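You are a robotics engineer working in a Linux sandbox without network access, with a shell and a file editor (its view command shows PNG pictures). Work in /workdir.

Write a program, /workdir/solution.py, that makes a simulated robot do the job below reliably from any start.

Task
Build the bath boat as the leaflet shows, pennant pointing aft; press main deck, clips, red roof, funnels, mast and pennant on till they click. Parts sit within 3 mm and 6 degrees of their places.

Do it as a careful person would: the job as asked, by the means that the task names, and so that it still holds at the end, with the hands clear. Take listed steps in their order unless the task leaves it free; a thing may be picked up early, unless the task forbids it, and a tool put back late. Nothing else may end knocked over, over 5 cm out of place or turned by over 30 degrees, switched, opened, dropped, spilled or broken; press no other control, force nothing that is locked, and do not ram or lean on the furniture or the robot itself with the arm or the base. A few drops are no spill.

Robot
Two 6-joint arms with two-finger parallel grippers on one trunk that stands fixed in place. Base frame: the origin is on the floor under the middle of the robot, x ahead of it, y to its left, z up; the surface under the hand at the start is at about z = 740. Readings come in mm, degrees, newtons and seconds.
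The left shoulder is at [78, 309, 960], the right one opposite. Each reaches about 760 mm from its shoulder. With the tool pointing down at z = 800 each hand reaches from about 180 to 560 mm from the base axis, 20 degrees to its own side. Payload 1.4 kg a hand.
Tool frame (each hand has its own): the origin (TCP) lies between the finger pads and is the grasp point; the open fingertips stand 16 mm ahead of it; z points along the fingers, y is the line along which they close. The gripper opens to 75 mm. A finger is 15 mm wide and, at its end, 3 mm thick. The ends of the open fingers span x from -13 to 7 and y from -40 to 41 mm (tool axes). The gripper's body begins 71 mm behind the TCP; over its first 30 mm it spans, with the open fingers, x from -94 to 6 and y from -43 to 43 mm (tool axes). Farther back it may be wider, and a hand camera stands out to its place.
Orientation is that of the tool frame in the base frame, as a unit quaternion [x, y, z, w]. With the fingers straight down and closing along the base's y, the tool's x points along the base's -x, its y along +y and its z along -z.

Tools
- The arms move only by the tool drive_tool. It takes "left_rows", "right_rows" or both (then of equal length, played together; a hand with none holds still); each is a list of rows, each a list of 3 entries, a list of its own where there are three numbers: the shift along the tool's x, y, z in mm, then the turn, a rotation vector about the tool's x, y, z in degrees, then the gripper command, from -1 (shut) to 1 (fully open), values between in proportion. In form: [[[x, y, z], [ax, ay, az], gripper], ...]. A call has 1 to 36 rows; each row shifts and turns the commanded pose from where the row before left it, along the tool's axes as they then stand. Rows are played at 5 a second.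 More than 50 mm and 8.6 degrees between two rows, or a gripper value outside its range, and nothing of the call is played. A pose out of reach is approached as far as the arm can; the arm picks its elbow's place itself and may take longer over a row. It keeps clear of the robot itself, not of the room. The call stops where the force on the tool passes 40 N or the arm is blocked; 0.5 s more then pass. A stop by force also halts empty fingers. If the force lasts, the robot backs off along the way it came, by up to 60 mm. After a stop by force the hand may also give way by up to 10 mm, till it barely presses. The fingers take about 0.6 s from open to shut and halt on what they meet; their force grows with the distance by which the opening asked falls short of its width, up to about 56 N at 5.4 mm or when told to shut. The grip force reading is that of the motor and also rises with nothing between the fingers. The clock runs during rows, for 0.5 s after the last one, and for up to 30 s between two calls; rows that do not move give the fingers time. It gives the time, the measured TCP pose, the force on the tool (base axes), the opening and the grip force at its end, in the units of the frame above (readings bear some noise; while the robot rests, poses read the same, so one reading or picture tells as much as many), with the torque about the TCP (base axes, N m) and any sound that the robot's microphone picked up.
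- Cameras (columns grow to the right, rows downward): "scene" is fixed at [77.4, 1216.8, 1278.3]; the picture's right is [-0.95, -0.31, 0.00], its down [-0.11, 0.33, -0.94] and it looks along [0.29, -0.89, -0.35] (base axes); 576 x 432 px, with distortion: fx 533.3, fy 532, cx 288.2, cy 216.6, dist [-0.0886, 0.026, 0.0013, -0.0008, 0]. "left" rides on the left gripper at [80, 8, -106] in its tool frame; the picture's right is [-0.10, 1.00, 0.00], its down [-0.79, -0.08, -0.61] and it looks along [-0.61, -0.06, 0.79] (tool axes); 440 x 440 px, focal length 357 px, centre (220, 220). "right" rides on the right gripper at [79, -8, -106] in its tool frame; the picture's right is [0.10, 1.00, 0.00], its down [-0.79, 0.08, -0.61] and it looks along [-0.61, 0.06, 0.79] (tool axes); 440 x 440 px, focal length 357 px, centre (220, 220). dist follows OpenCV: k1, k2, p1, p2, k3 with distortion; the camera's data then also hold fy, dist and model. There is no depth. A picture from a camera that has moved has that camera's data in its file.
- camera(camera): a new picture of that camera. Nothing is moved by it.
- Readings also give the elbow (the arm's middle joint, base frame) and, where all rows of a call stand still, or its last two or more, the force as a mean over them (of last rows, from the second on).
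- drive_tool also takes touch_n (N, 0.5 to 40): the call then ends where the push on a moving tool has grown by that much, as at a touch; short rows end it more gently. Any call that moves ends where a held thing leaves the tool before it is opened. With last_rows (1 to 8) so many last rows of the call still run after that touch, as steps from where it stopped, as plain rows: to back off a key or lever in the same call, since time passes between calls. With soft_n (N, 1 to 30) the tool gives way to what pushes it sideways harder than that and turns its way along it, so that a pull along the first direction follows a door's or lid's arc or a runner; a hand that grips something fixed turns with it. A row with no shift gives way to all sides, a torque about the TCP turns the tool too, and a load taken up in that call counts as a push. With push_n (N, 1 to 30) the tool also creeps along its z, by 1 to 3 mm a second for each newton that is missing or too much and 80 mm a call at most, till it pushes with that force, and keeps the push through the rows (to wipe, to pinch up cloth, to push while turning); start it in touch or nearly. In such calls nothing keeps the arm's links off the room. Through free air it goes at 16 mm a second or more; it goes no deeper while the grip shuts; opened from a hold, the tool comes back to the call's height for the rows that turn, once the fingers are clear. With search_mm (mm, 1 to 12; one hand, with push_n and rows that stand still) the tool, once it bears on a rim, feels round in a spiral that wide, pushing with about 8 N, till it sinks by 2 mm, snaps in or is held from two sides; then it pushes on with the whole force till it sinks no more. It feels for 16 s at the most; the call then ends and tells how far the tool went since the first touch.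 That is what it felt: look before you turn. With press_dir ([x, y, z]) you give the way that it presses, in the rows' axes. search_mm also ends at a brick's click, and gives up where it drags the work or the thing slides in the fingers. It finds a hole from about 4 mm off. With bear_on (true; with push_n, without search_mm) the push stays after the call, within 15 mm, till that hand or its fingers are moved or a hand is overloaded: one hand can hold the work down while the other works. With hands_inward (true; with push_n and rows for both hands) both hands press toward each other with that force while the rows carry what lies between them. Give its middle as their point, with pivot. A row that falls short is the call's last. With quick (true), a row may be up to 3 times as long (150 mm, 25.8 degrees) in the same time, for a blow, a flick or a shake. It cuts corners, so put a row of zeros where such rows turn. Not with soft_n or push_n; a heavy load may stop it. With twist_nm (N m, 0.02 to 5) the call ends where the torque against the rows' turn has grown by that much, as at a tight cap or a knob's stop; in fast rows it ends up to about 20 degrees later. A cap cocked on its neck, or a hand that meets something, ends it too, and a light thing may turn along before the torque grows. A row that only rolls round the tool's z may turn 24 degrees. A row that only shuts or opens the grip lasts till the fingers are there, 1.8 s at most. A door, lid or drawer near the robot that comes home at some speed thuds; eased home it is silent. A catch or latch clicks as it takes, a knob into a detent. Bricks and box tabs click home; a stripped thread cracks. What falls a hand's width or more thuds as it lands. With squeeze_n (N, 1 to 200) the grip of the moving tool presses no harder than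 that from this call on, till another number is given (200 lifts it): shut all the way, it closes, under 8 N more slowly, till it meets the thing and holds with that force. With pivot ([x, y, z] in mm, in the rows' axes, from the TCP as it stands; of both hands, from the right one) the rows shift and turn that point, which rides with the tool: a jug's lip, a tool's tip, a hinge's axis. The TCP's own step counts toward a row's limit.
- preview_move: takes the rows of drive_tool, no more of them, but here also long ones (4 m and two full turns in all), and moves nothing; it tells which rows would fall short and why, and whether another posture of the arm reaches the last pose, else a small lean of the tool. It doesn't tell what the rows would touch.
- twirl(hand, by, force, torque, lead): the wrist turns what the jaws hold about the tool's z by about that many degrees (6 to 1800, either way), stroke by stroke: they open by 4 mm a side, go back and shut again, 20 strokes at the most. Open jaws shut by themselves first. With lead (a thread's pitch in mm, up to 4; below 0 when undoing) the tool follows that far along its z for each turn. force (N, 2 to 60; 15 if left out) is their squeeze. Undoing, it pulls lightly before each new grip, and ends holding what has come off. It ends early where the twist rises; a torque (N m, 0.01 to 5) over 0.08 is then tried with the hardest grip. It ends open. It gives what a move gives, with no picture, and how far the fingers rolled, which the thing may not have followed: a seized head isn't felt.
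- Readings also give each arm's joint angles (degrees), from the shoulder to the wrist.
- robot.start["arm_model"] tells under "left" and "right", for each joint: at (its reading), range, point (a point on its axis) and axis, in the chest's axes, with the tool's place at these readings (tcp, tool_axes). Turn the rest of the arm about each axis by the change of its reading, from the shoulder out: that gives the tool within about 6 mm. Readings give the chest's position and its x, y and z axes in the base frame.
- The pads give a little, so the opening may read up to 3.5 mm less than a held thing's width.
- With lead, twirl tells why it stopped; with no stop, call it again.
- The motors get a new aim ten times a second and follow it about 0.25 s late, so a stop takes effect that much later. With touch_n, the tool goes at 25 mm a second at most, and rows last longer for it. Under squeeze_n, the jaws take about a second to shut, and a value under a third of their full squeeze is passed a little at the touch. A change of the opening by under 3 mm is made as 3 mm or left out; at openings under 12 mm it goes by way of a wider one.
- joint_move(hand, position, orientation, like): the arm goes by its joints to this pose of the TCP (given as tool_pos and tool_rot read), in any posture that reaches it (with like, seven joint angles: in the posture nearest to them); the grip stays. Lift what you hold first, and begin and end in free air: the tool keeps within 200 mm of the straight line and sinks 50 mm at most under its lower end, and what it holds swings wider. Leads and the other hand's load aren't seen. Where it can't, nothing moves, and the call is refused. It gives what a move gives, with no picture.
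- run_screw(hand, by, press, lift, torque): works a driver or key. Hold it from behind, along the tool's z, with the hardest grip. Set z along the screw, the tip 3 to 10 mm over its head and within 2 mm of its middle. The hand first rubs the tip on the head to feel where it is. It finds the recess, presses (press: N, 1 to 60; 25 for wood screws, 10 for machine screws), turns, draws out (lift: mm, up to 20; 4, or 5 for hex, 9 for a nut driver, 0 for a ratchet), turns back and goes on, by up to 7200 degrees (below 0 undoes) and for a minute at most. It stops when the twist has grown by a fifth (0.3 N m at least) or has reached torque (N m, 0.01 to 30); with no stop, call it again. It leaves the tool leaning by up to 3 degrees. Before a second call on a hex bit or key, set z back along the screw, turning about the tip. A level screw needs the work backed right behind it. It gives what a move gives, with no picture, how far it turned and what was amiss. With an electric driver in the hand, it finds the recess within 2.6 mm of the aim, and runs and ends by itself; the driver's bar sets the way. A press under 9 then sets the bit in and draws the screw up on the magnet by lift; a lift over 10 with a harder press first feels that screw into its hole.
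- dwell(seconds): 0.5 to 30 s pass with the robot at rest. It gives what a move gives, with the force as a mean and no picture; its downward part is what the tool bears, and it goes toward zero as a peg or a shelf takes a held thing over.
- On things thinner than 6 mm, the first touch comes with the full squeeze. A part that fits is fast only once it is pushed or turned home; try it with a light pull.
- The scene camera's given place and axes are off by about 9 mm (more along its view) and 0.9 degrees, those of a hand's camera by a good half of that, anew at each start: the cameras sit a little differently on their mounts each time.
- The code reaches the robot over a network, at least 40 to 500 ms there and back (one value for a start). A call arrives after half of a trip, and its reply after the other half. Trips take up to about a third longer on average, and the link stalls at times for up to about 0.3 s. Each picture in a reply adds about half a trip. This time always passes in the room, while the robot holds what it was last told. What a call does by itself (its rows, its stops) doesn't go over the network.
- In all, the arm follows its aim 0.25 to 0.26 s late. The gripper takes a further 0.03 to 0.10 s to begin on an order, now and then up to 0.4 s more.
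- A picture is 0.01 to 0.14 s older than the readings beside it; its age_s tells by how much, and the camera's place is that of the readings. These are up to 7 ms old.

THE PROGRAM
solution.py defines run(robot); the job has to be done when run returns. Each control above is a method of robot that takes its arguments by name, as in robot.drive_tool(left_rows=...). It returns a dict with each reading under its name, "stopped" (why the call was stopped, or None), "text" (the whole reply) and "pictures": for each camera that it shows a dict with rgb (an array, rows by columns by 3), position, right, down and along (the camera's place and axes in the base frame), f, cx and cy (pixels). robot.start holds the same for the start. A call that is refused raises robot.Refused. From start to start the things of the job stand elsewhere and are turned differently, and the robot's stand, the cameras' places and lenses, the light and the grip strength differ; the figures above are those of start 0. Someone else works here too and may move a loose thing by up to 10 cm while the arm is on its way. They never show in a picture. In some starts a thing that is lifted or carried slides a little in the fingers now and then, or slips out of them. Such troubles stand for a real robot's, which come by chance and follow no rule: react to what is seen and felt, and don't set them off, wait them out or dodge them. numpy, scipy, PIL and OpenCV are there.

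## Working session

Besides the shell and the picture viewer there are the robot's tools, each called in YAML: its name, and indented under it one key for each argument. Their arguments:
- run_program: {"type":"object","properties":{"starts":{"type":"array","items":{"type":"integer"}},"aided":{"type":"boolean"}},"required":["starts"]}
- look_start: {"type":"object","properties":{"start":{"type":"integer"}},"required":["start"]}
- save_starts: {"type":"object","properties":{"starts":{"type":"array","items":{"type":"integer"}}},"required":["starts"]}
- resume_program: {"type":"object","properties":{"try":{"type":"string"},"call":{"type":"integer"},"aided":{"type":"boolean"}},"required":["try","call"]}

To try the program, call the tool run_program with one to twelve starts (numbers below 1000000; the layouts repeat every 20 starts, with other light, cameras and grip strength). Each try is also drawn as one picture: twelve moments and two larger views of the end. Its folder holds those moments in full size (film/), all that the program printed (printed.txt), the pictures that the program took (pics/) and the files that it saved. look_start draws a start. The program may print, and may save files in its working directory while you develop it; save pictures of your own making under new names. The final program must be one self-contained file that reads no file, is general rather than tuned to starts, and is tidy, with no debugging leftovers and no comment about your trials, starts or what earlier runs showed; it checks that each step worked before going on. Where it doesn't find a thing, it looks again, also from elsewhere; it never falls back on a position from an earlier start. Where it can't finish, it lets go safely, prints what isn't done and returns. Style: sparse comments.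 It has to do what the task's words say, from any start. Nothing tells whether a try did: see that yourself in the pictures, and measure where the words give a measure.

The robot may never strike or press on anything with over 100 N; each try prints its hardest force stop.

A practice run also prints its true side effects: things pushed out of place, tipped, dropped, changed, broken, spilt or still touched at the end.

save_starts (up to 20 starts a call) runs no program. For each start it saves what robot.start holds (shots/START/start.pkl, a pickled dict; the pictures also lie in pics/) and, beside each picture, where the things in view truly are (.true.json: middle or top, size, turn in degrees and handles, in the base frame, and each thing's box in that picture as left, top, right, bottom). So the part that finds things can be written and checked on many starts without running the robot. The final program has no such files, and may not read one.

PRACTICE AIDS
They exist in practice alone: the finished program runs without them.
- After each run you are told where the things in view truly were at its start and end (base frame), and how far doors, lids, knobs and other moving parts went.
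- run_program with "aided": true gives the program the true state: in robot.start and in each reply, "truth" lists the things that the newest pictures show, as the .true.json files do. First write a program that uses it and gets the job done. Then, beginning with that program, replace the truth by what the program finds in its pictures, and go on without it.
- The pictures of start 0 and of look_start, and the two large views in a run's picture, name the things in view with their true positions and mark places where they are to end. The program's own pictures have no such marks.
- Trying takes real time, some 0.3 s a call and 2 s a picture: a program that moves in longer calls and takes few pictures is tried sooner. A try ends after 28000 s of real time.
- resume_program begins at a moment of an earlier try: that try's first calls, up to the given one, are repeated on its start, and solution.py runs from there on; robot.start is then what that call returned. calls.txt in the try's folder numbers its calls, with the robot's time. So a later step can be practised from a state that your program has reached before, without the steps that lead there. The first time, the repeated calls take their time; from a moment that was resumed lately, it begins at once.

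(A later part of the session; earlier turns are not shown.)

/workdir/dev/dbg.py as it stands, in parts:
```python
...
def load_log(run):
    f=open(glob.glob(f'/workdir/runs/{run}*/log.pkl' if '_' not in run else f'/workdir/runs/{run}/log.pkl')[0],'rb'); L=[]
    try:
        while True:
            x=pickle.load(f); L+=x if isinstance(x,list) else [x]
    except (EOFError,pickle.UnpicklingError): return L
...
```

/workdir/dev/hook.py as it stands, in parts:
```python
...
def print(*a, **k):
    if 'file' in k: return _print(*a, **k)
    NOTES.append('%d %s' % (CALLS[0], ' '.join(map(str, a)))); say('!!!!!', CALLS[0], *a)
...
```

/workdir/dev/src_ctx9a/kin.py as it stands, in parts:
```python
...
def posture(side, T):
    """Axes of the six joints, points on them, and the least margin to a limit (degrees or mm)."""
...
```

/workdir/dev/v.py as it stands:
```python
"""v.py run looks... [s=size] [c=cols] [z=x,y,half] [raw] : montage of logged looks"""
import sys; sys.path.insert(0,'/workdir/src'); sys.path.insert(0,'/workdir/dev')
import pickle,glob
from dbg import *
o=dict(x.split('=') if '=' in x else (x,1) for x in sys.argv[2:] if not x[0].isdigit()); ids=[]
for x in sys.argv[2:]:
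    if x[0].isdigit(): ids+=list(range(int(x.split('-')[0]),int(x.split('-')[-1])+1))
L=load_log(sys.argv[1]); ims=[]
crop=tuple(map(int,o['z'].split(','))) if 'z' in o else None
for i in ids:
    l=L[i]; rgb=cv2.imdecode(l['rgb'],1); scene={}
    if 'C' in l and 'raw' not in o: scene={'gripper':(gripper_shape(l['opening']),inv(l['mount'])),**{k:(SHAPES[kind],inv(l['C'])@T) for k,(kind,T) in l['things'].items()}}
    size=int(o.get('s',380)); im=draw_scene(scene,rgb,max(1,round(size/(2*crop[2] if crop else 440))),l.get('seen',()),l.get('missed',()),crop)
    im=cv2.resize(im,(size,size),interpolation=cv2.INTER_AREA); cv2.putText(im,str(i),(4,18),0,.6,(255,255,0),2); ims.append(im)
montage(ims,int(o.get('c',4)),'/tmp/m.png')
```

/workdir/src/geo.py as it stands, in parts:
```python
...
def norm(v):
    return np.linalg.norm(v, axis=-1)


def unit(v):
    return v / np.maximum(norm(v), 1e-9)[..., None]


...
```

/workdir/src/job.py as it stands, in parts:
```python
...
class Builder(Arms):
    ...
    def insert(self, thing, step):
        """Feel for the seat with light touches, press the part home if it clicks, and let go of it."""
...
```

run_program:
  starts: [0,3,4,5]

```text
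start 0: the program ran to its end; ended at 1972 s after 733 calls; force stops 0; side effects: none; picture: runs/043_start0/film.png
truly, at the start (base frame, mm): boat hull middle [522.0, 53.0, 762.0], turned -91.0 degrees; ballast weight middle [423.0, 450.0, 755.0], turned -90.0 degrees; clockwork motor middle [423.0, 365.0, 757.0], turned -90.0 degrees; paddle wheel middle [450.0, 272.0, 775.0], turned -90.0 degrees; saloon cabin middle [500.0, 450.0, 760.0], turned -90.0 degrees; sun deck middle [645.0, -170.0, 757.0], turned -90.0 degrees; wheelhouse middle [645.0, -265.0, 758.0], turned -90.0 degrees; life ring middle [570.0, -340.0, 749.0], turned -90.0 degrees; funnel crown middle [495.0, -150.0, 752.0], turned -90.0 degrees; funnel crown middle [495.0, -210.0, 752.0], turned -90.0 degrees; blue sailor middle [423.0, -330.0, 767.0], turned -90.0 degrees; green sailor middle [423.0, -160.0, 767.0], turned -90.0 degrees; orange sailor middle [423.0, -245.0, 767.0], turned -90.0 degrees; boat deck middle [627.0, 363.0, 755.0], turned -90.0 degrees; axle clip middle [530.0, 385.0, 756.0], turned -90.0 degrees; axle clip middle [530.0, 325.0, 756.0], turned -90.0 degrees
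truly, at the end (base frame, mm): boat hull middle [361.0, 43.0, 762.0], turned -90.0 degrees; ballast weight middle [423.0, 450.0, 755.0], turned -90.0 degrees; clockwork motor middle [388.0, 153.0, 795.0], turned -89.0 degrees; paddle wheel middle [450.0, 272.0, 775.0], turned -90.0 degrees; saloon cabin middle [500.0, 450.0, 760.0], turned -90.0 degrees; sun deck middle [645.0, -170.0, 757.0], turned -90.0 degrees; wheelhouse middle [645.0, -265.0, 758.0], turned -90.0 degrees; life ring middle [570.0, -340.0, 749.0], turned -90.0 degrees; funnel crown middle [495.0, -150.0, 752.0], turned -90.0 degrees; blue sailor middle [423.0, -330.0, 767.0], turned -90.0 degrees; green sailor middle [423.0, -160.0, 767.0], turned -90.0 degrees; orange sailor middle [423.0, -245.0, 767.0], turned -90.0 degrees; boat deck middle [627.0, 363.0, 755.0], turned -90.0 degrees; axle clip middle [530.0, 385.0, 756.0], turned -90.0 degrees; axle clip middle [530.0, 325.0, 756.0], turned -90.0 degrees; wheelhouse roof middle [645.0, -340.0, 751.0], turned -90.0 degrees
58 Trouble: the motor was dropped on purpose
60 moved ['motor 1[ 22.7  57.4  39.8]']
73 moved ['motor 1[-8.   5.8  9.1]']
76 moved ['motor 1[-7.9  5.9  8.1]']
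78 moved ['motor 1[-8.1  6.1  9.7]']
86 moved ['motor 1[ 14.5  43.4 -19.3]']
92 moved ['motor 1[-7.5  2.  13.2]']
...
621 moved ['motor 1[ 0.   8.  -1.3]']
657 moved ['motor 1[ 3.8  6.9 -6.1]']
676 moved ['motor 1[ 10.1 -11.5 -11.2]']
679 moved ['motor 1[  9.8 -12.3 -10.7]']
681 moved ['motor 1[  9.8 -10.9 -10.3]']
732 Trouble: the motor is not to be seen
733 Not fitted: motor, ballast, deck, wheel, port clip, starboard clip, cabin, sun deck, life ring, wheelhouse, roof, orange sailor, green s
named 1 calls 733 looks 289 real 1914 cpu 716

start 3: the program ran to its end; ended at 1088 s after 489 calls; force stops 0; side effects: none; picture: runs/043_start3/film.png
truly, at the start (base frame, mm): boat hull middle [534.0, 57.0, 762.0], turned -90.0 degrees; ballast weight middle [423.0, 450.0, 755.0], turned -90.0 degrees; clockwork motor middle [423.0, 365.0, 757.0], turned -90.0 degrees; paddle wheel middle [450.0, 272.0, 775.0], turned -90.0 degrees; saloon cabin middle [500.0, 450.0, 760.0], turned -90.0 degrees; sun deck middle [645.0, -170.0, 757.0], turned -90.0 degrees; wheelhouse middle [645.0, -265.0, 758.0], turned -90.0 degrees; life ring middle [570.0, -340.0, 749.0], turned -90.0 degrees; funnel crown middle [495.0, -150.0, 752.0], turned -90.0 degrees; funnel crown middle [495.0, -210.0, 752.0], turned -90.0 degrees; blue sailor middle [423.0, -330.0, 767.0], turned -90.0 degrees; green sailor middle [423.0, -160.0, 767.0], turned -90.0 degrees; orange sailor middle [423.0, -245.0, 767.0], turned -90.0 degrees; boat deck middle [627.0, 363.0, 755.0], turned -90.0 degrees; axle clip middle [530.0, 385.0, 756.0], turned -90.0 degrees; axle clip middle [530.0, 325.0, 756.0], turned -90.0 degrees
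truly, at the end (base frame, mm): boat hull middle [364.0, 40.0, 762.0], turned -89.0 degrees; paddle wheel middle [363.0, 167.0, 770.0], turned -89.0 degrees; saloon cabin middle [365.0, 51.0, 794.0], turned -89.0 degrees; sun deck middle [668.0, -87.0, 757.0], turned -84.0 degrees; wheelhouse middle [645.0, -265.0, 758.0], turned -90.0 degrees; life ring middle [570.0, -340.0, 749.0], turned -90.0 degrees; funnel crown middle [495.0, -150.0, 752.0], turned -90.0 degrees; funnel crown middle [495.0, -210.0, 752.0], turned -90.0 degrees; blue sailor middle [423.0, -330.0, 767.0], turned -90.0 degrees; green sailor middle [423.0, -160.0, 767.0], turned -90.0 degrees; orange sailor middle [423.0, -245.0, 767.0], turned -90.0 degrees; boat deck middle [365.0, 19.0, 785.0], turned -89.0 degrees; axle clip middle [322.0, 166.0, 784.0], turned -89.0 degrees; axle clip middle [402.0, 168.0, 784.0], turned -88.0 degrees; wheelhouse roof middle [645.0, -340.0, 751.0], turned -90.0 degrees; funnel middle [570.0, -150.0, 778.0], turned -90.0 degrees
58 Trouble: the motor was dropped on purpose
60 moved ['motor 1[ 13.8   7.3  18.7]']
74 moved ['motor 1[  3.1   3.4  12.2]']
76 Trouble: the fingers missed the motor
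80 Trouble: the motor is not where it was
83 moved ['motor 1[ 0.5 -8.6 -8.5]']
86 moved ['motor 1[-0.4 -7.6 -9.6]']
...
462 Trouble: there is no way to grip the sun deck
464 Trouble: there is no way to grip the sun deck
474 Trouble: there is no way to grip the sun deck
476 Trouble: there is no way to grip the sun deck
486 Trouble: there is no way to grip the sun deck
488 Trouble: there is no way to grip the sun deck
489 Not fitted: sun deck, life ring, wheelhouse, roof, orange sailor, green sailor, blue sailor, mast, port funnel, starboard funnel, pennan
named 8 calls 489 looks 145 real 1274 cpu 429

start 4: the program ran to its end; ended at 1029 s after 459 calls; force stops 0; side effects: none; picture: runs/043_start4/film.png
truly, at the start (base frame, mm): boat hull middle [525.0, 50.0, 762.0], turned -91.0 degrees; ballast weight middle [423.0, 450.0, 755.0], turned -90.0 degrees; clockwork motor middle [423.0, 365.0, 757.0], turned -90.0 degrees; paddle wheel middle [450.0, 272.0, 775.0], turned -90.0 degrees; saloon cabin middle [500.0, 450.0, 760.0], turned -90.0 degrees; sun deck middle [645.0, -170.0, 757.0], turned -90.0 degrees; wheelhouse middle [645.0, -265.0, 758.0], turned -90.0 degrees; life ring middle [570.0, -340.0, 749.0], turned -90.0 degrees; funnel crown middle [495.0, -150.0, 752.0], turned -90.0 degrees; funnel crown middle [495.0, -210.0, 752.0], turned -90.0 degrees; blue sailor middle [423.0, -330.0, 767.0], turned -90.0 degrees; green sailor middle [423.0, -160.0, 767.0], turned -90.0 degrees; orange sailor middle [423.0, -245.0, 767.0], turned -90.0 degrees; boat deck middle [627.0, 363.0, 755.0], turned -90.0 degrees; axle clip middle [530.0, 385.0, 756.0], turned -90.0 degrees; axle clip middle [530.0, 325.0, 756.0], turned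 -90.0 degrees
truly, at the end (base frame, mm): boat hull middle [350.0, 47.0, 762.0], turned -90.0 degrees; paddle wheel middle [349.0, 174.0, 770.0], turned -90.0 degrees; saloon cabin middle [497.0, 276.0, 771.0], turned -90.0 degrees; sun deck middle [645.0, -170.0, 757.0], turned -90.0 degrees; wheelhouse middle [645.0, -265.0, 758.0], turned -90.0 degrees; life ring middle [570.0, -340.0, 749.0], turned -90.0 degrees; funnel crown middle [495.0, -150.0, 752.0], turned -90.0 degrees; funnel crown middle [495.0, -210.0, 752.0], turned -90.0 degrees; blue sailor middle [423.0, -330.0, 767.0], turned -90.0 degrees; green sailor middle [423.0, -160.0, 767.0], turned -90.0 degrees; orange sailor middle [423.0, -245.0, 767.0], turned -90.0 degrees; boat deck middle [350.0, 26.0, 785.0], turned -90.0 degrees; axle clip middle [390.0, 174.0, 784.0], turned -89.0 degrees; axle clip middle [310.0, 174.0, 784.0], turned -91.0 degrees; wheelhouse roof middle [645.0, -340.0, 751.0], turned -90.0 degrees; funnel middle [570.0, -150.0, 778.0], turned -90.0 degrees
56 Trouble: the motor was dropped on purpose
58 moved ['motor 1[  11.7  102.2   24.2]']
75 slip motor [-1.  -0.1 -1.9  0.2 -6.8  0.1]
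90 moved ['motor 1[  5.9  11.8 -11.9]']
108 slip motor [ 1.  -0.   2.1  0.3  7.7  0.2]
141 slip motor [-0.6 -0.  -0.3  0.1 -6.2  0.3]
143 slip motor [ 0.8  0.  -0.3 -0.2  5.5 -0.3]
...
432 Trouble: there is no way to grip the cabin
434 Trouble: there is no way to grip the cabin
444 Trouble: there is no way to grip the cabin
446 Trouble: there is no way to grip the cabin
456 Trouble: there is no way to grip the cabin
458 Trouble: there is no way to grip the cabin
459 Not fitted: cabin, sun deck, life ring, wheelhouse, roof, orange sailor, green sailor, blue sailor, mast, port funnel, starboard funnel,
named 7 calls 459 looks 139 real 1246 cpu 395

start 5: the program ran to its end; ended at 764 s after 401 calls; force stops 8, the hardest at 61 N; side effects: none; picture: runs/043_start5/film.png
truly, at the start (base frame, mm): boat hull middle [515.0, 51.0, 762.0], turned -92.0 degrees; ballast weight middle [423.0, 450.0, 755.0], turned -90.0 degrees; clockwork motor middle [423.0, 365.0, 757.0], turned -90.0 degrees; paddle wheel middle [450.0, 272.0, 775.0], turned -90.0 degrees; saloon cabin middle [500.0, 450.0, 760.0], turned -90.0 degrees; sun deck middle [645.0, -170.0, 757.0], turned -90.0 degrees; wheelhouse middle [645.0, -265.0, 758.0], turned -90.0 degrees; life ring middle [570.0, -340.0, 749.0], turned -90.0 degrees; funnel crown middle [495.0, -150.0, 752.0], turned -90.0 degrees; funnel crown middle [495.0, -210.0, 752.0], turned -90.0 degrees; blue sailor middle [423.0, -330.0, 767.0], turned -90.0 degrees; green sailor middle [423.0, -160.0, 767.0], turned -90.0 degrees; orange sailor middle [423.0, -245.0, 767.0], turned -90.0 degrees; boat deck middle [627.0, 363.0, 755.0], turned -90.0 degrees; axle clip middle [530.0, 385.0, 756.0], turned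 -90.0 degrees; axle clip middle [530.0, 325.0, 756.0], turned -90.0 degrees
truly, at the end (base frame, mm): boat hull middle [365.0, 46.0, 762.0], turned -90.0 degrees; paddle wheel middle [364.0, 174.0, 770.0], turned 90.0 degrees; saloon cabin middle [500.0, 450.0, 760.0], turned -90.0 degrees; sun deck middle [645.0, -170.0, 757.0], turned -90.0 degrees; wheelhouse middle [645.0, -265.0, 758.0], turned -90.0 degrees; life ring middle [570.0, -340.0, 749.0], turned -90.0 degrees; funnel crown middle [495.0, -150.0, 752.0], turned -90.0 degrees; funnel crown middle [495.0, -210.0, 752.0], turned -90.0 degrees; blue sailor middle [423.0, -330.0, 767.0], turned -90.0 degrees; green sailor middle [423.0, -160.0, 767.0], turned -90.0 degrees; orange sailor middle [423.0, -245.0, 767.0], turned -90.0 degrees; boat deck middle [365.0, 25.0, 785.0], turned -90.0 degrees; axle clip middle [405.0, 174.0, 784.0], turned -90.0 degrees; axle clip middle [561.0, 333.0, 755.0], turned -31.0 degrees; wheelhouse roof middle [645.0, -340.0, 751.0], turned -90.0 degrees; funnel middle [570.0, -150.0, 778.0], turned -90.0 degrees
56 Trouble: the motor was dropped on purpose
58 moved ['motor 1[-1.7 52.7  1. ]']
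74 slip motor [ 0.2 -0.1  0.3  0.3  3.2 -0.1]
101 Trouble: the ballast was dropped on purpose
104 moved ['ballast 2[  80.6  130.7   12.3]']
106 moved ['ballast 2[-19.8  -3.7   6.7]']
108 moved ['ballast 2[-18.   -7.    7.9]']
...
364 Trouble: the clip is not where it was
366 Trouble: the clip is not where it was
373 Trouble: the fingers missed the clip
381 Trouble: the left hand is held up
390 Trouble: the left hand is held up
399 Trouble: the left hand is held up
401 Not fitted: starboard clip, cabin, sun deck, life ring, wheelhouse, roof, orange sailor, green sailor, blue sailor, mast, port funnel, s
named 6 calls 401 looks 122 real 923 cpu 287
```

```bash
cd /workdir; grep -E "grasp|!!!|VERDICT|stopped|PLACED" runs/043_start5/debug.txt | cut -c1-210 | sed -n 4,60p
```

```text
!!!!! 56 Trouble: the motor was dropped on purpose
   VERDICT motor 1 3 views 0.61 [ 420.4  337.6  755. ] down [ 0. -0. -1.] z [-0. -0.  1.] 13s
   grasp motor 1 left yaw 1 pitch 15 -> 15 spin 0 at [  0.   0.  10.] cost 4.7 thing [ 420.4  337.8  743.3] -88.8 down [ 0. -0. -1.] 0.3s
   PLACED motor [ 0.1 -0.2 -0.3 -1.1 -0.1  0.1] click False hull [ 359.2   45.8  740.4] -89.5
   grasp ballast 2 left yaw 0 pitch 6 -> 5 spin 0 at [  0.   0.  10.] cost 3.9 thing [ 414.9  452.2  744.8] -90.1 down [-0. -0. -1.] 0.2s
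!!!!! 101 Trouble: the ballast was dropped on purpose
   VERDICT ballast 2 3 views 0.56 [ 520.3  329.2  758.9] down [-0.  1.  0.] z [-0.1  1.  -0. ] 37s
   grasp ballast 2 left yaw -87 pitch 37 -> -35 spin 0 at [ 0.   3.3  7.7] cost 13.2 thing [ 520.9  319.4  759.2] 2.8 down [-0.  1.  0.] goal [ 298.8  393.2  745.1] [ 0.   0.3 -0.9] 8.4s
!!!!! 113 Trouble: the ballast is not where it was
   grasp ballast 2 left yaw 91 pitch -17 -> 50 spin 0 at [ 0.   3.9  9. ] cost 14.1 thing [ 514.6  316.5  765.8] -14.4 down [-0.3  1.   0. ] goal [ 540.5   54.1  746.4] [ 0.   0.4 -0.9] 6.9s
   VERDICT ballast 2 3 views 0.87 [ 539.7   45.4  748.5] down [ 0.  -0.1 -1. ] z [-0.   0.1  1. ] 32s
   grasp ballast 2 left yaw -99 pitch 18 -> 14 spin 0 at [  0.   0.  10.] cost 12.0 thing [ 539.8   44.8  738.7] 171.1 down [ 0.  -0.1 -1. ] 0.2s
 150  l d[-16.5   4.9 -57.6] e[-19.5  10.7 -31.7] F[-11   6  -1] o75.2   stopped:stopped in row 6 (left hand): the force on the tool passed its limit at 40 N (the readings are from after the stop); the commande
 152  l d[ 4.3  3.5 -3.8] e[-13.9  12.2  -5.8] F[ 2  0 -2] o75.2   stopped:stopped in row 3 (left hand): the force on the tool passed its limit at 43 N (the readings are from after the stop); the commanded pose
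 153  l d[ 6.5 -2.1  1.9] e[-7.4 10.5 20.1] F[ 0  0 -3] o75.2   stopped:stopped in row 3 (left hand): the force on the tool passed its limit at 61 N (the readings are from after the stop); the commanded pose is
 156  l d[12.8 -7.9 28. ] e[ 12.7  -8.2 -16. ] F[-42  21  -8] o75.2   stopped:stopped in row 5 (left hand): the force on the tool passed its limit at 40 N (the readings are from after the stop); the commanded p
!!!!! 156 Trouble: the fingers missed the ballast
   VERDICT ballast 2 3 views 0.86 [ 539.3   47.3  749.1] down [ 0. -0. -1.] z [-0.  0.  1.] 32s
   grasp ballast 2 left yaw -99 pitch 17 -> 12 spin 0 at [  0.   0.  10.] cost 14.6 thing [ 539.4   46.9  739.3] 171.0 down [ 0. -0. -1.] 0.2s
 167  l d[ -3.4   3.1 -39.2] e[-15.6   9.6 -22.3] F[-3  1 -3] o75.2   stopped:stopped in row 2 (left hand): the force on the tool passed its limit at 40 N (the readings are from after the stop); the commanded p
 170  l d[ 11.7   1.8 -10.6] e[ 1.5  5.9  2.8] F[-25  13   5] o75.2   stopped:stopped in row 3 (left hand): the force on the tool passed its limit at 40 N (the readings are from after the stop); the commanded p
 173  l d[-2.3  5.  -8.1] e[-2.1  2.8 -5.7] F[-41  15  42] o75.2   stopped:stopped in row 3 (left hand): the force on the tool passed its limit at 46 N (the readings are from after the stop); the commanded pose
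 174  l d[-1.5  1.2 27.5] e[-1.6  1.  -2.6] F[-20  10   0] o75.2   stopped:stopped in row 6 (left hand): the force on the tool passed its limit at 40 N (the readings are from after the stop); the commanded pose
!!!!! 174 Trouble: the left hand is held up
   grasp NONE ballast 2 [ 542.1   45.1  738.1] [-0.  0. -1.]
   grasp ballast 2 left yaw -98 pitch 29 -> 30 spin 0 at [  0.   0.  10.] cost 7.8 thing [ 542.1   45.1  738.1] 171.3 down [-0.  0. -1.] 0.2s
   VERDICT ballast 2 3 views 0.86 [ 491.5  121.5  750. ] down [-0. -0. -1.] z [-0.  0.  1.] 43s
   grasp ballast 2 left yaw -91 pitch 2 -> 0 spin 0 at [  0.   0.  10.] cost 5.2 thing [ 491.6  121.2  740.2] -91.2 down [-0. -0. -1.] 0.5s
   PLACED ballast [ 0.3  0.4  0.6 -0.2 -0.6 -0. ] click False hull [ 358.5   44.1  741. ] -89.8
   grasp deck 3 left yaw 0 pitch 25 -> 24 spin 0 at [-32.   0.   8.] cost 5.0 thing [ 620.8  363.6  744.1] -89.9 down [ 0.  0. -1.] 0.0s
!!!!! 249 Trouble: the deck was dropped on purpose
   VERDICT deck 3 3 views 0.64 [ 542.1  180.8  756.3] down [ 0.1  0.  -1. ] z [ 0.  -0.1  1. ] 22s
   grasp deck 3 left yaw -1 pitch 9 -> 9 spin 0 at [-32.   0.   8.] cost 3.2 thing [ 542.   181.1  746.5] -90.5 down [ 0.1  0.  -1. ] 0.0s
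   PLACED deck [ 0.2  0.3 -0.8 -0.3 -0.1  0. ] click True hull [ 357.4   43.4  741.2] -89.6
   grasp wheel 4 left yaw -1 pitch 9 -> 9 spin 0 at [  0.   0.  10.] cost 1.5 thing [ 441.6  273.7  774. ] -90.1 down [ 0.2  0.  -1. ] 0.0s
   PLACED wheel [ 0.4 -0.2 -0.1  0.1  1.8 -0.1] click False hull [ 358.    44.9  741.1] -89.5
   grasp clip 5 left yaw -1 pitch 10 -> 9 spin 0 at [  0.    3.5  10. ] cost 5.8 thing [ 523.3  385.9  746.6] -90.6 down [-0. -0. -1.] 0.4s
   PLACED port clip [ 0.2  0.3  0.3 -0.1  0.   0.2] click True hull [ 357.7   44.6  741.2] -89.8
   grasp clip 6 left yaw 61 pitch 10 -> 9 spin 0 at [  0.   0.  10.] cost 5.7 thing [ 551.2  335.9  746.9] -28.9 down [-0. -0. -1.] 0.2s
!!!!! 362 Trouble: the clip is not where it was
   grasp clip 6 left yaw 71 pitch 8 -> 9 spin 0 at [  0.   0.  10.] cost 7.7 thing [ 552.   333.9  746.6] -18.9 down [-0.1  0.  -1. ] 0.4s
!!!!! 364 Trouble: the clip is not where it was
   grasp clip 6 left yaw 80 pitch -17 -> -6 spin 0 at [ 0.  -3.5 10. ] cost 9.1 thing [ 553.5  333.1  744.6] -9.3 down [-0.1  0.2 -1. ] 0.5s
!!!!! 366 Trouble: the clip is not where it was
   grasp clip 6 left yaw 69 pitch -4 -> 9 spin 0 at [  0.   0.  10.] cost 9.7 thing [ 553.6  332.3  744.3] -21.3 down [-0.1  0.2 -1. ] 0.4s
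!!!!! 373 Trouble: the fingers missed the clip
   grasp clip 6 left yaw 76 pitch -3 -> 9 spin 0 at [  0.   0.  10.] cost 11.7 thing [ 554.6  331.9  744.9] -15.1 down [-0.2  0.2 -1. ] 0.6s
!!!!! 381 Trouble: the left hand is held up
   grasp clip 6 left yaw 76 pitch -3 -> 9 spin 0 at [  0.   0.  10.] cost 13.7 thing [ 554.6  331.9  745. ] -15.4 down [-0.2  0.2 -1. ] 0.6s
!!!!! 390 Trouble: the left hand is held up
   grasp clip 6 left yaw 75 pitch -3 -> 9 spin 0 at [  0.   0.  10.] cost 15.7 thing [ 554.6  332.1  744.9] -15.6 down [-0.2  0.2 -1. ] 0.6s
!!!!! 399 Trouble: the left hand is held up
!!!!! 401 Not fitted: starboard clip, cabin, sun deck, life ring, wheelhouse, roof, orange sailor, green sailor, blue sailor, mast, port funnel, starboard funnel, pennant, port crown, starboard crown
```

```bash
cd /workdir; export OMP_NUM_THREADS=1 OPENBLAS_NUM_THREADS=1; awk '$1>=147 && $1<=176' runs/043_start5/debug.txt | cut -c1-130; grep -E "^ *(150|151|152)\b" runs/043_start5/calls.txt | cut -c1-200; python3 - <<'E'
import sys; sys.path.insert(0,'/workdir/src'); sys.path.insert(0,'/workdir/dev')
from dbg import *
np.set_printoptions(precision=1,suppress=True,linewidth=200)
L=load_log('043_start5')
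for i,l in enumerate(L):
    if 147<=l['call']<=176 and 'read' in l:
        T=l['read']; ax,p,m=posture(l['side'],T); z=T[:3,2]; across=ax[1]; link=unit(z-across*(across@z)); fore=unit(p[3]-p[2]); sway=ax[4]
        print(i,l['call'],T[:3,3],'margin %.0f'%m,'span %.0f'%norm(p[3]-p[1]),'pitch %.0f'%np.degrees(np.arctan2(fore@-sway,fore@link)),'sway %.0f'%np.degrees(np.arcsin(across@z)),'roll %.0f'%np.degrees(np.arctan2(np.cross(sway,T[:3,0])@z,sway@T[:3,0])))
E
ls runs/043_start5/film | head -20
```

```text
 147 LOOK#50 l hull:64 balla:80 sun:92 funne:85 funne:90 wheel:82 mast:73 crown:84 crown:90 MISS[]    MOVED['ballast 2[-0.7 -7.2 -
 148  l d[  9.4 -16.3   2. ] e[ 1.9 -0.1  1.8] F[-4  2 -1] o75.2    
 149 LOOK#51 l hull:87 balla:86 sun:94 funne:67 funne:74 green:80 orang:75 crown:80 blue:76 crown:92 MISS[]      0.4s
 150  l d[-16.5   4.9 -57.6] e[-19.5  10.7 -31.7] F[-11   6  -1] o75.2   stopped:stopped in row 6 (left hand): the force on the to
 151 LOOK#52 l hull:82 balla:86 funne:57 green:80 crown:52 MISS[]      0.5s
 152  l d[ 4.3  3.5 -3.8] e[-13.9  12.2  -5.8] F[ 2  0 -2] o75.2   stopped:stopped in row 3 (left hand): the force on the tool pas
 153  l d[ 6.5 -2.1  1.9] e[-7.4 10.5 20.1] F[ 0  0 -3] o75.2   stopped:stopped in row 3 (left hand): the force on the tool passed
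 154 LOOK#53 l hull:44 balla:88 MISS[]    MOVED['ballast 2[ 9.8 -3.   3.8]']  0.4s
 155  l d[-0.6 -0.4 -0.2] e F[ 6 -3 -1] o75.2 T   {'stops so far': '3, the hardest at 61 N'}
 156  l d[12.8 -7.9 28. ] e[ 12.7  -8.2 -16. ] F[-42  21  -8] o75.2   stopped:stopped in row 5 (left hand): the force on the tool 
 157  l d[-244.   325.9  127.8] e[ 0.1 -0.1  6.4] F[ 3  2  0] o75.2    {'stops so far': '4, the hardest at 61 N'}
 158  r d[217.2 392.  -70.1] e[-1.   0.5  0.5] F[ 0  1  0] o75.2    {'stops so far': '4, the hardest at 61 N'}
 159 LOOK#54 r balla:84 deck:85 clip:59 MISS[]    MOVED['ballast 2[-9.3  6.1 -0.8]']  0.5s
 160  r d[-214.6 -393.    73.1] e[ 0.2 -0.8 -0.1] F[ 3 -1  0] o75.2    {'stops so far': '4, the hardest at 61 N'}
 161  l d[ 210.9 -347.4  -79.2] e[ 1.6  1.5  0.5] F[-5  3  0] o75.2    {'stops so far': '4, the hardest at 61 N'}
 162 LOOK#55 l balla:87 deck:90 MISS[]    MOVED['ballast 2[-10.4   5.9  -0.1]']  0.3s
 163  l d[ 33.2  40.4 -25.5] e[-1.6  2.1 -1.9] F[ 6 -3  0] o75.2    {'stops so far': '4, the hardest at 61 N'}
 164 LOOK#56 l balla:80 sun:91 funne:87 funne:86 wheel:85 crown:91 roof:88 crown:93 MISS[]    MOVED['ballast 2[-8.9  5.7 -0.7]']  
 165  l d[ -3.6 -14.5   8.2] e[-0.3  0.8 -1.3] F[-3  1 -1] o75.2    {'stops so far': '4, the hardest at 61 N'}
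 166 LOOK#57 l hull:90 balla:85 sun:86 funne:62 funne:58 green:76 orang:73 crown:78 blue:80 crown:95 MISS[]      0.6s
 167  l d[ -3.4   3.1 -39.2] e[-15.6   9.6 -22.3] F[-3  1 -3] o75.2   stopped:stopped in row 2 (left hand): the force on the tool 
 169 LOOK#59+ l hull:82 balla:81 funne:66 green:74 orang:97 crown:70 crown:64 MISS[]      1.0s
 170  l d[ 11.7   1.8 -10.6] e[ 1.5  5.9  2.8] F[-25  13   5] o75.2   stopped:stopped in row 3 (left hand): the force on the tool 
 171  l d[  2.5  -8.2 -22.5] e[ 4.4 -1.3  4.8] F[-6  3  0] o75.2    {'stops so far': '6, the hardest at 61 N'}
 172 LOOK#60 l hull:85 balla:84 funne:89 crown:56 MISS[]      0.4s
 173  l d[-2.3  5.  -8.1] e[-2.1  2.8 -5.7] F[-41  15  42] o75.2   stopped:stopped in row 3 (left hand): the force on the tool pas
 174  l d[-1.5  1.2 27.5] e[-1.6  1.  -2.6] F[-20  10   0] o75.2   stopped:stopped in row 6 (left hand): the force on the tool pas
 175  l d[ 4.1 -0.1 54.4] e[ 0.6  0.4  1.6] F[ 3 -1  1] o75.2    {'stops so far': '8, the hardest at 61 N'}
 176  l d[  0.4  -1.8 -31.2] e[ 0.3 -1.2  1.7] F[-3  1  0] o75.2    {'stops so far': '8, the hardest at 61 N'}
150 322.6 s drive_tool
151 322.7 s camera
152 325.2 s drive_tool
50 147 [536.9  58.1 846.1] margin 16 span 501 pitch 76 sway -12 roll 49
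51 149 [544.6  41.8 848. ] margin 7 span 510 pitch 83 sway -17 roll 69
52 151 [524.3  47.7 784.6] margin 6 span 511 pitch 85 sway -16 roll 69
53 154 [536.2  48.1 785.8] margin 4 span 513 pitch 85 sway -12 roll 67
54 159 [518.6  17.4 857.6] margin 22 span 495 pitch 64 sway 0 roll 1
55 162 [515.1  16.4 863.1] margin 23 span 493 pitch 73 sway 15 roll -55
56 164 [547.4  58.2 837.9] margin 21 span 495 pitch 70 sway -16 roll 50
57 166 [542.   43.5 844. ] margin 5 span 511 pitch 86 sway -17 roll 70
59 169 [538.   45.6 805.6] margin 5 span 511 pitch 84 sway -17 roll 70
60 172 [551.7  37.2 774.5] margin 6 span 511 pitch 77 sway -16 roll 69
00_0s.png
01_21s.png
02_49s.png
03_77s.png
04_103s.png
05_145s.png
06_212s.png
07_272s.png
08_386s.png
09_511s.png
10_633s.png
11_764s.png
```

```bash
cd /workdir; export OMP_NUM_THREADS=1 OPENBLAS_NUM_THREADS=1; grep -E "VERDICT" runs/043_start0/debug.txt | cut -c1-120 | head -8; echo; grep -E "grasp|!!!|VERDICT|stopped" runs/043_start3/debug.txt | cut -c1-170 | sed -n 3,34p; echo; grep -E "!!!|VERDICT|stopped" runs/043_start4/debug.txt | cut -c1-140 | head -16;  python3 dev/v.py 043_start0 21-26 s=330 c=6; cp /tmp/m.png /tmp/m1.png; n=$(grep -B12 -m1 "no way to grip the cabin" runs/043_start4/debug.txt | grep -o "LOOK#[0-9]*" | tail -3 | tr -d 'LOOK#' | tr '\n' ' '); python3 dev/v.py 043_start4 $n s=330 c=3; cp /tmp/m.png /tmp/m2.png; n=$(grep -B12 -m1 "no way to grip the sun" runs/043_start3/debug.txt | grep -o "LOOK#[0-9]*" | tail -3 | tr -d 'LOOK#' | tr '\n' ' '); python3 dev/v.py 043_start3 $n s=330 c=3; python3 -c "
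import cv2,numpy as np
cv2.imwrite('/tmp/m.png',np.vstack([cv2.imread('/tmp/m1.png'),np.hstack([cv2.imread('/tmp/m2.png'),cv2.imread('/tmp/m.png')])]))"
```

```text
   VERDICT motor 1 3 views 0.22 [ 398.6  169.2  777.9] down [ 0.   0.1 -1. ] z [-0.1  0.   1. ] 13s
   VERDICT motor 1 3 views 0.19 [ 410.6  167.4  759.3] down [-0.  -0.4 -0.9] z [-0.4  0.   0.9] 13s
   VERDICT motor 1 3 views 0.20 [ 394.9  167.4  782.6] down [-0.1 -0.  -1. ] z [-0.   0.1  1. ] 15s
   VERDICT motor 1 3 views 0.17 [ 398.8  169.9  778. ] down [-0. -0. -1.] z [-0.1  0.   1. ] 13s
   VERDICT motor 1 3 views 0.19 [ 411.9  166.3  757.2] down [ 0.1  0.4 -0.9] z [-0.4  0.1  0.9] 14s
   VERDICT motor 1 3 views 0.24 [ 398.9  169.2  777.5] down [-0. -0. -1.] z [-0.  0.  1.] 13s
   VERDICT motor 1 3 views 0.23 [ 396.6  167.5  779.4] down [ 0.  0. -1.] z [-0.  0.  1.] 15s
   VERDICT motor 1 3 views 0.18 [ 412.2  166.6  757.8] down [-0.1 -0.4 -0.9] z [-0.4  0.1  0.9] 13s

   grasp motor 1 left yaw 0 pitch 0 -> 0 spin 0 at [  0.   0.  10.] cost 3.7 thing [ 415.1  369.5  744.8] -89.6 down [ 0. -0. -1.] 0.2s
!!!!! 58 Trouble: the motor was dropped on purpose
   VERDICT motor 1 3 views 0.42 [ 415.5  205.6  754.9] down [ 0.   0.3  1. ] z [-0.3  0.1 -1. ] 16s
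   grasp motor 1 left yaw 65 pitch 31 -> -40 spin 0 at [ 2.3 -0.  14.3] cost 32.8 thing [ 418.6  204.9  766.2] 86.1 down [ 0.   0.3  1. ] goal [ 296.   400.6  769. ] [ 1.
!!!!! 76 Trouble: the fingers missed the motor
   grasp motor 1 left yaw -99 pitch 45 -> -40 spin 0 at [-3.1  0.  13.6] cost 27.5 thing [ 421.9  208.2  780.1] -3.5 down [-0.1  0.1  1. ] goal [ 295.9  401.   764. ] [-1
!!!!! 80 Trouble: the motor is not where it was
   VERDICT motor 1 3 views 0.44 [ 415.6  207.1  754.5] down [-0.  -0.3  1. ] z [-0.3  0.1 -1. ] 16s
   grasp motor 1 left yaw 65 pitch 32 -> -40 spin 0 at [-2.3  0.  14.3] cost 32.5 thing [ 418.7  206.3  765.7] -98.2 down [-0.  -0.3  1. ] goal [ 296.   400.6  769. ] [-1
   VERDICT motor 1 3 views 0.41 [ 302.1  389.6  763.3] down [ 1.  0.  0.] z [ 0.4 -0.9 -0. ] 15s
   grasp motor 1 left yaw -68 pitch -26 -> 50 spin 0 at [ 3.6  0.   9.3] cost 12.2 thing [ 297.7  400.4  763.4] -69.8 down [ 1.  0.  0.] goal [ 540.4   53.   746.2] [ 0.3
   VERDICT motor 1 3 views 0.62 [ 543.4   49.6  751.2] down [-0. -0. -1.] z [-0.  0.  1.] 17s
   grasp motor 1 left yaw -6 pitch 18 -> 15 spin 0 at [  0.   0.  10.] cost 6.0 thing [ 543.9   49.1  739.6] -96.3 down [-0. -0. -1.] 0.3s
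   grasp ballast 2 left yaw 0 pitch 6 -> 5 spin 0 at [  0.   0.  10.] cost 3.9 thing [ 415.4  455.5  744.8] -90.1 down [-0. -0. -1.] 0.2s
!!!!! 197 Trouble: the ballast was dropped on purpose
   VERDICT ballast 2 3 views 0.45 [ 448.2  330.   753.8] down [-0. -0. -1.] z [-0.  0.  1.] 39s
   grasp ballast 2 left yaw -97 pitch 5 -> 5 spin 0 at [  0.   0.  10.] cost 6.7 thing [ 448.4  330.   744. ] -96.6 down [-0. -0. -1.] 0.4s
   grasp deck 3 left yaw 0 pitch 25 -> 25 spin 0 at [-32.   0.   8.] cost 5.0 thing [ 620.1  368.7  744.3] -89.8 down [ 0.  0. -1.] 0.0s
!!!!! 245 Trouble: the deck was dropped on purpose
   VERDICT deck 3 3 views 0.60 [ 470.9   93.8  749.7] down [ 0.  0. -1.] z [ 0. -0.  1.] 26s
   grasp deck 3 left yaw 0 pitch 9 -> 10 spin 0 at [-32.   0.   8.] cost 2.8 thing [ 470.7   93.4  739.8] -90.0 down [ 0.  0. -1.] 0.0s
   grasp wheel 4 left yaw -1 pitch 10 -> 10 spin 0 at [  0.   0.  10.] cost 1.5 thing [ 442.1  277.   774.4] -89.8 down [ 0.3  0.  -1. ] 0.0s
   grasp clip 5 left yaw 0 pitch 10 -> 10 spin 0 at [  0.    3.5  10. ] cost 5.7 thing [ 523.1  330.1  746.8] -90.1 down [ 0. -0. -1.] 0.4s
   grasp clip 6 left yaw 0 pitch 11 -> 10 spin 0 at [  0.   0.  10.] cost 5.6 thing [ 523.3  390.2  746.7] -90.2 down [-0. -0. -1.] 0.2s
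   grasp cabin 7 left yaw -90 pitch -5 -> -5 spin 0 at [  0.   0.  13.] cost 6.9 thing [ 493.3  455.5  744.6] -89.9 down [ 0. -0. -1.] 0.1s
!!!!! 399 Trouble: the cabin was dropped on purpose
   VERDICT cabin 7 3 views 0.67 [ 516.1  186.6  754.5] down [ 0.  0. -1.] z [ 0. -0.  1.] 49s
   grasp cabin 7 left yaw -111 pitch 10 -> 10 spin 0 at [  0.   0.  13.] cost 5.2 thing [ 516.1  186.7  739.1] -110.7 down [ 0.  0. -1.] 0.1s
   grasp sun deck 8 right yaw 0 pitch 35 -> 34 spin 0 at [ 20.   0.  15.] cost 5.0 thing [ 640.1 -164.6  744. ] -89.7 down [-0.  0. -1.] 0.1s
!!!!! 450 Trouble: the sun deck was dropped on purpose
   VERDICT sun deck 8 3 views 0.60 [663.4 -79.7 756.1] down [ 0.2  0.   1. ] z [ 0.  -0.2 -1. ] 27s
   grasp NONE sun deck 8 [663.4 -77.9 768.1] [ 0.2  0.   1. ]

['stopped', 'text', 'taken', 'pictures']
!!!!! 56 Trouble: the motor was dropped on purpose
   VERDICT motor 1 3 views 0.66 [ 437.8  353.7  755.8] down [ 0.  0.  1.] z [-0. -0. -1.] 15s
   VERDICT motor 1 3 views 0.46 [ 303.   391.5  757.7] down [ 0.  1. -0.] z [ 0.4 -0.9  0. ] 14s
   VERDICT motor 1 3 views 0.59 [ 540.9   52.8  750.2] down [ 0. -0. -1.] z [-0.   0.1  1. ] 15s
!!!!! 167 Trouble: the ballast was dropped on purpose
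   VERDICT ballast 2 3 views 0.64 [ 477.3  123.2  770. ] down [ 1. -0.  0.] z [ 0.4  0.9 -0. ] 33s
   VERDICT ballast 2 3 views 0.93 [ 303.   383.7  750.1] down [-0.  0. -1.] z [-0.  0.  1.] 32s
!!!!! 236 Trouble: the deck is not where it was
!!!!! 247 Trouble: the deck was dropped on purpose
   VERDICT deck 3 3 views 0.71 [ 601.2  362.8  752.8] down [ 0.  0. -1.] z [ 0. -0.  1.] 22s
!!!!! 420 Trouble: the cabin was dropped on purpose
   VERDICT cabin 7 3 views 0.68 [ 504.1  277.5  769.3] down [-0.  -0.5 -0.9] z [ 0.5  0.   0.9] 41s
!!!!! 432 Trouble: there is no way to grip the cabin
!!!!! 434 Trouble: there is no way to grip the cabin
   VERDICT cabin 7 3 views 0.67 [ 504.9  277.1  770.7] down [-0.  -0.5 -0.9] z [ 0.5 -0.   0.9] 38sTraceback (most recent call last):
  File "<string>", line 3, in <module>
    cv2.imwrite('/tmp/m.png',np.vstack([cv2.imread('/tmp/m1.png'),np.hstack([cv2.imread('/tmp/m2.png'),cv2.imread('/tmp/m.png')])]))
                             ~~~~~~~~~^^^^^^^^^^^^^^^^^^^^^^^^^^^^^^^^^^^^^^^^^^^^^^^^^^^^^^^^^^^^^^^^^^^^^^^^^^^^^^^^^^^^^^^^^^^^^
    return _nx.concatenate(arrs, 0, dtype=dtype, casting=casting)
           ~~~~~~~~~~~~~~~^^^^^^^^^^^^^^^^^^^^^^^^^^^^^^^^^^^^^^^
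ValueError: all the input array dimensions except for the concatenation axis must match exactly, but along dimension 1, the array at index 0 has size 1980 and the array at index 1 has size 1650
```

View /tmp/m.png

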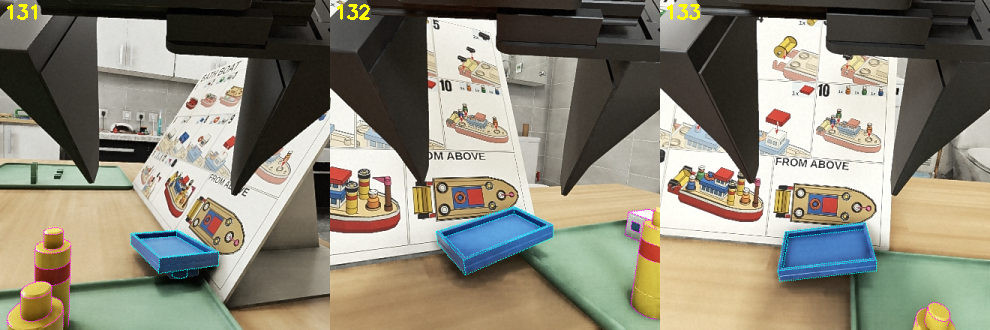

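```bash
cd /workdir; wc -l src/*.py; ls runs | tail -20
```

```text
  104 src/geo.py
  556 src/job.py
   58 src/kin.py
  178 src/parts.py
  230 src/plan.py
  287 src/vis.py
  564 src/world.py
 1977 total
# Notes (dev only)
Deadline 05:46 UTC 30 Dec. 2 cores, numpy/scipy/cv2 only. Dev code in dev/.
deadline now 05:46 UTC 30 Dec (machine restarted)
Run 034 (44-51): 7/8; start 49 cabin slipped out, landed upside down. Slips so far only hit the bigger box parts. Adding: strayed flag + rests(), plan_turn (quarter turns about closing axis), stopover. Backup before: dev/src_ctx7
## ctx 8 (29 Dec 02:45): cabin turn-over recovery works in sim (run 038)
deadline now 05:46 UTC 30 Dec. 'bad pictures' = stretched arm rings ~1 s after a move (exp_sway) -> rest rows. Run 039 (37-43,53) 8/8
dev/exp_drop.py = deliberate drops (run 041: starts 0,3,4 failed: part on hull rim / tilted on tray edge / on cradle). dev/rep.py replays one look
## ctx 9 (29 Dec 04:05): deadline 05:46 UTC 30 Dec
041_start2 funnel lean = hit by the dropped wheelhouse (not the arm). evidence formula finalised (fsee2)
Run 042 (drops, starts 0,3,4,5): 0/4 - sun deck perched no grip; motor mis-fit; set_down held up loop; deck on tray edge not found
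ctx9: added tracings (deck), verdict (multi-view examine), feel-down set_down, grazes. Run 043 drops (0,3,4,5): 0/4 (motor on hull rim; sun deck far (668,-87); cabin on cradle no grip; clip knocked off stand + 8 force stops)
039_start38
039_start39
039_start40
039_start41
039_start42
039_start43
039_start53
040_start37
041_start0
041_start2
041_start3
041_start4
042_start0
042_start3
042_start4
042_start5
043_start0
043_start3
043_start4
043_start5
```

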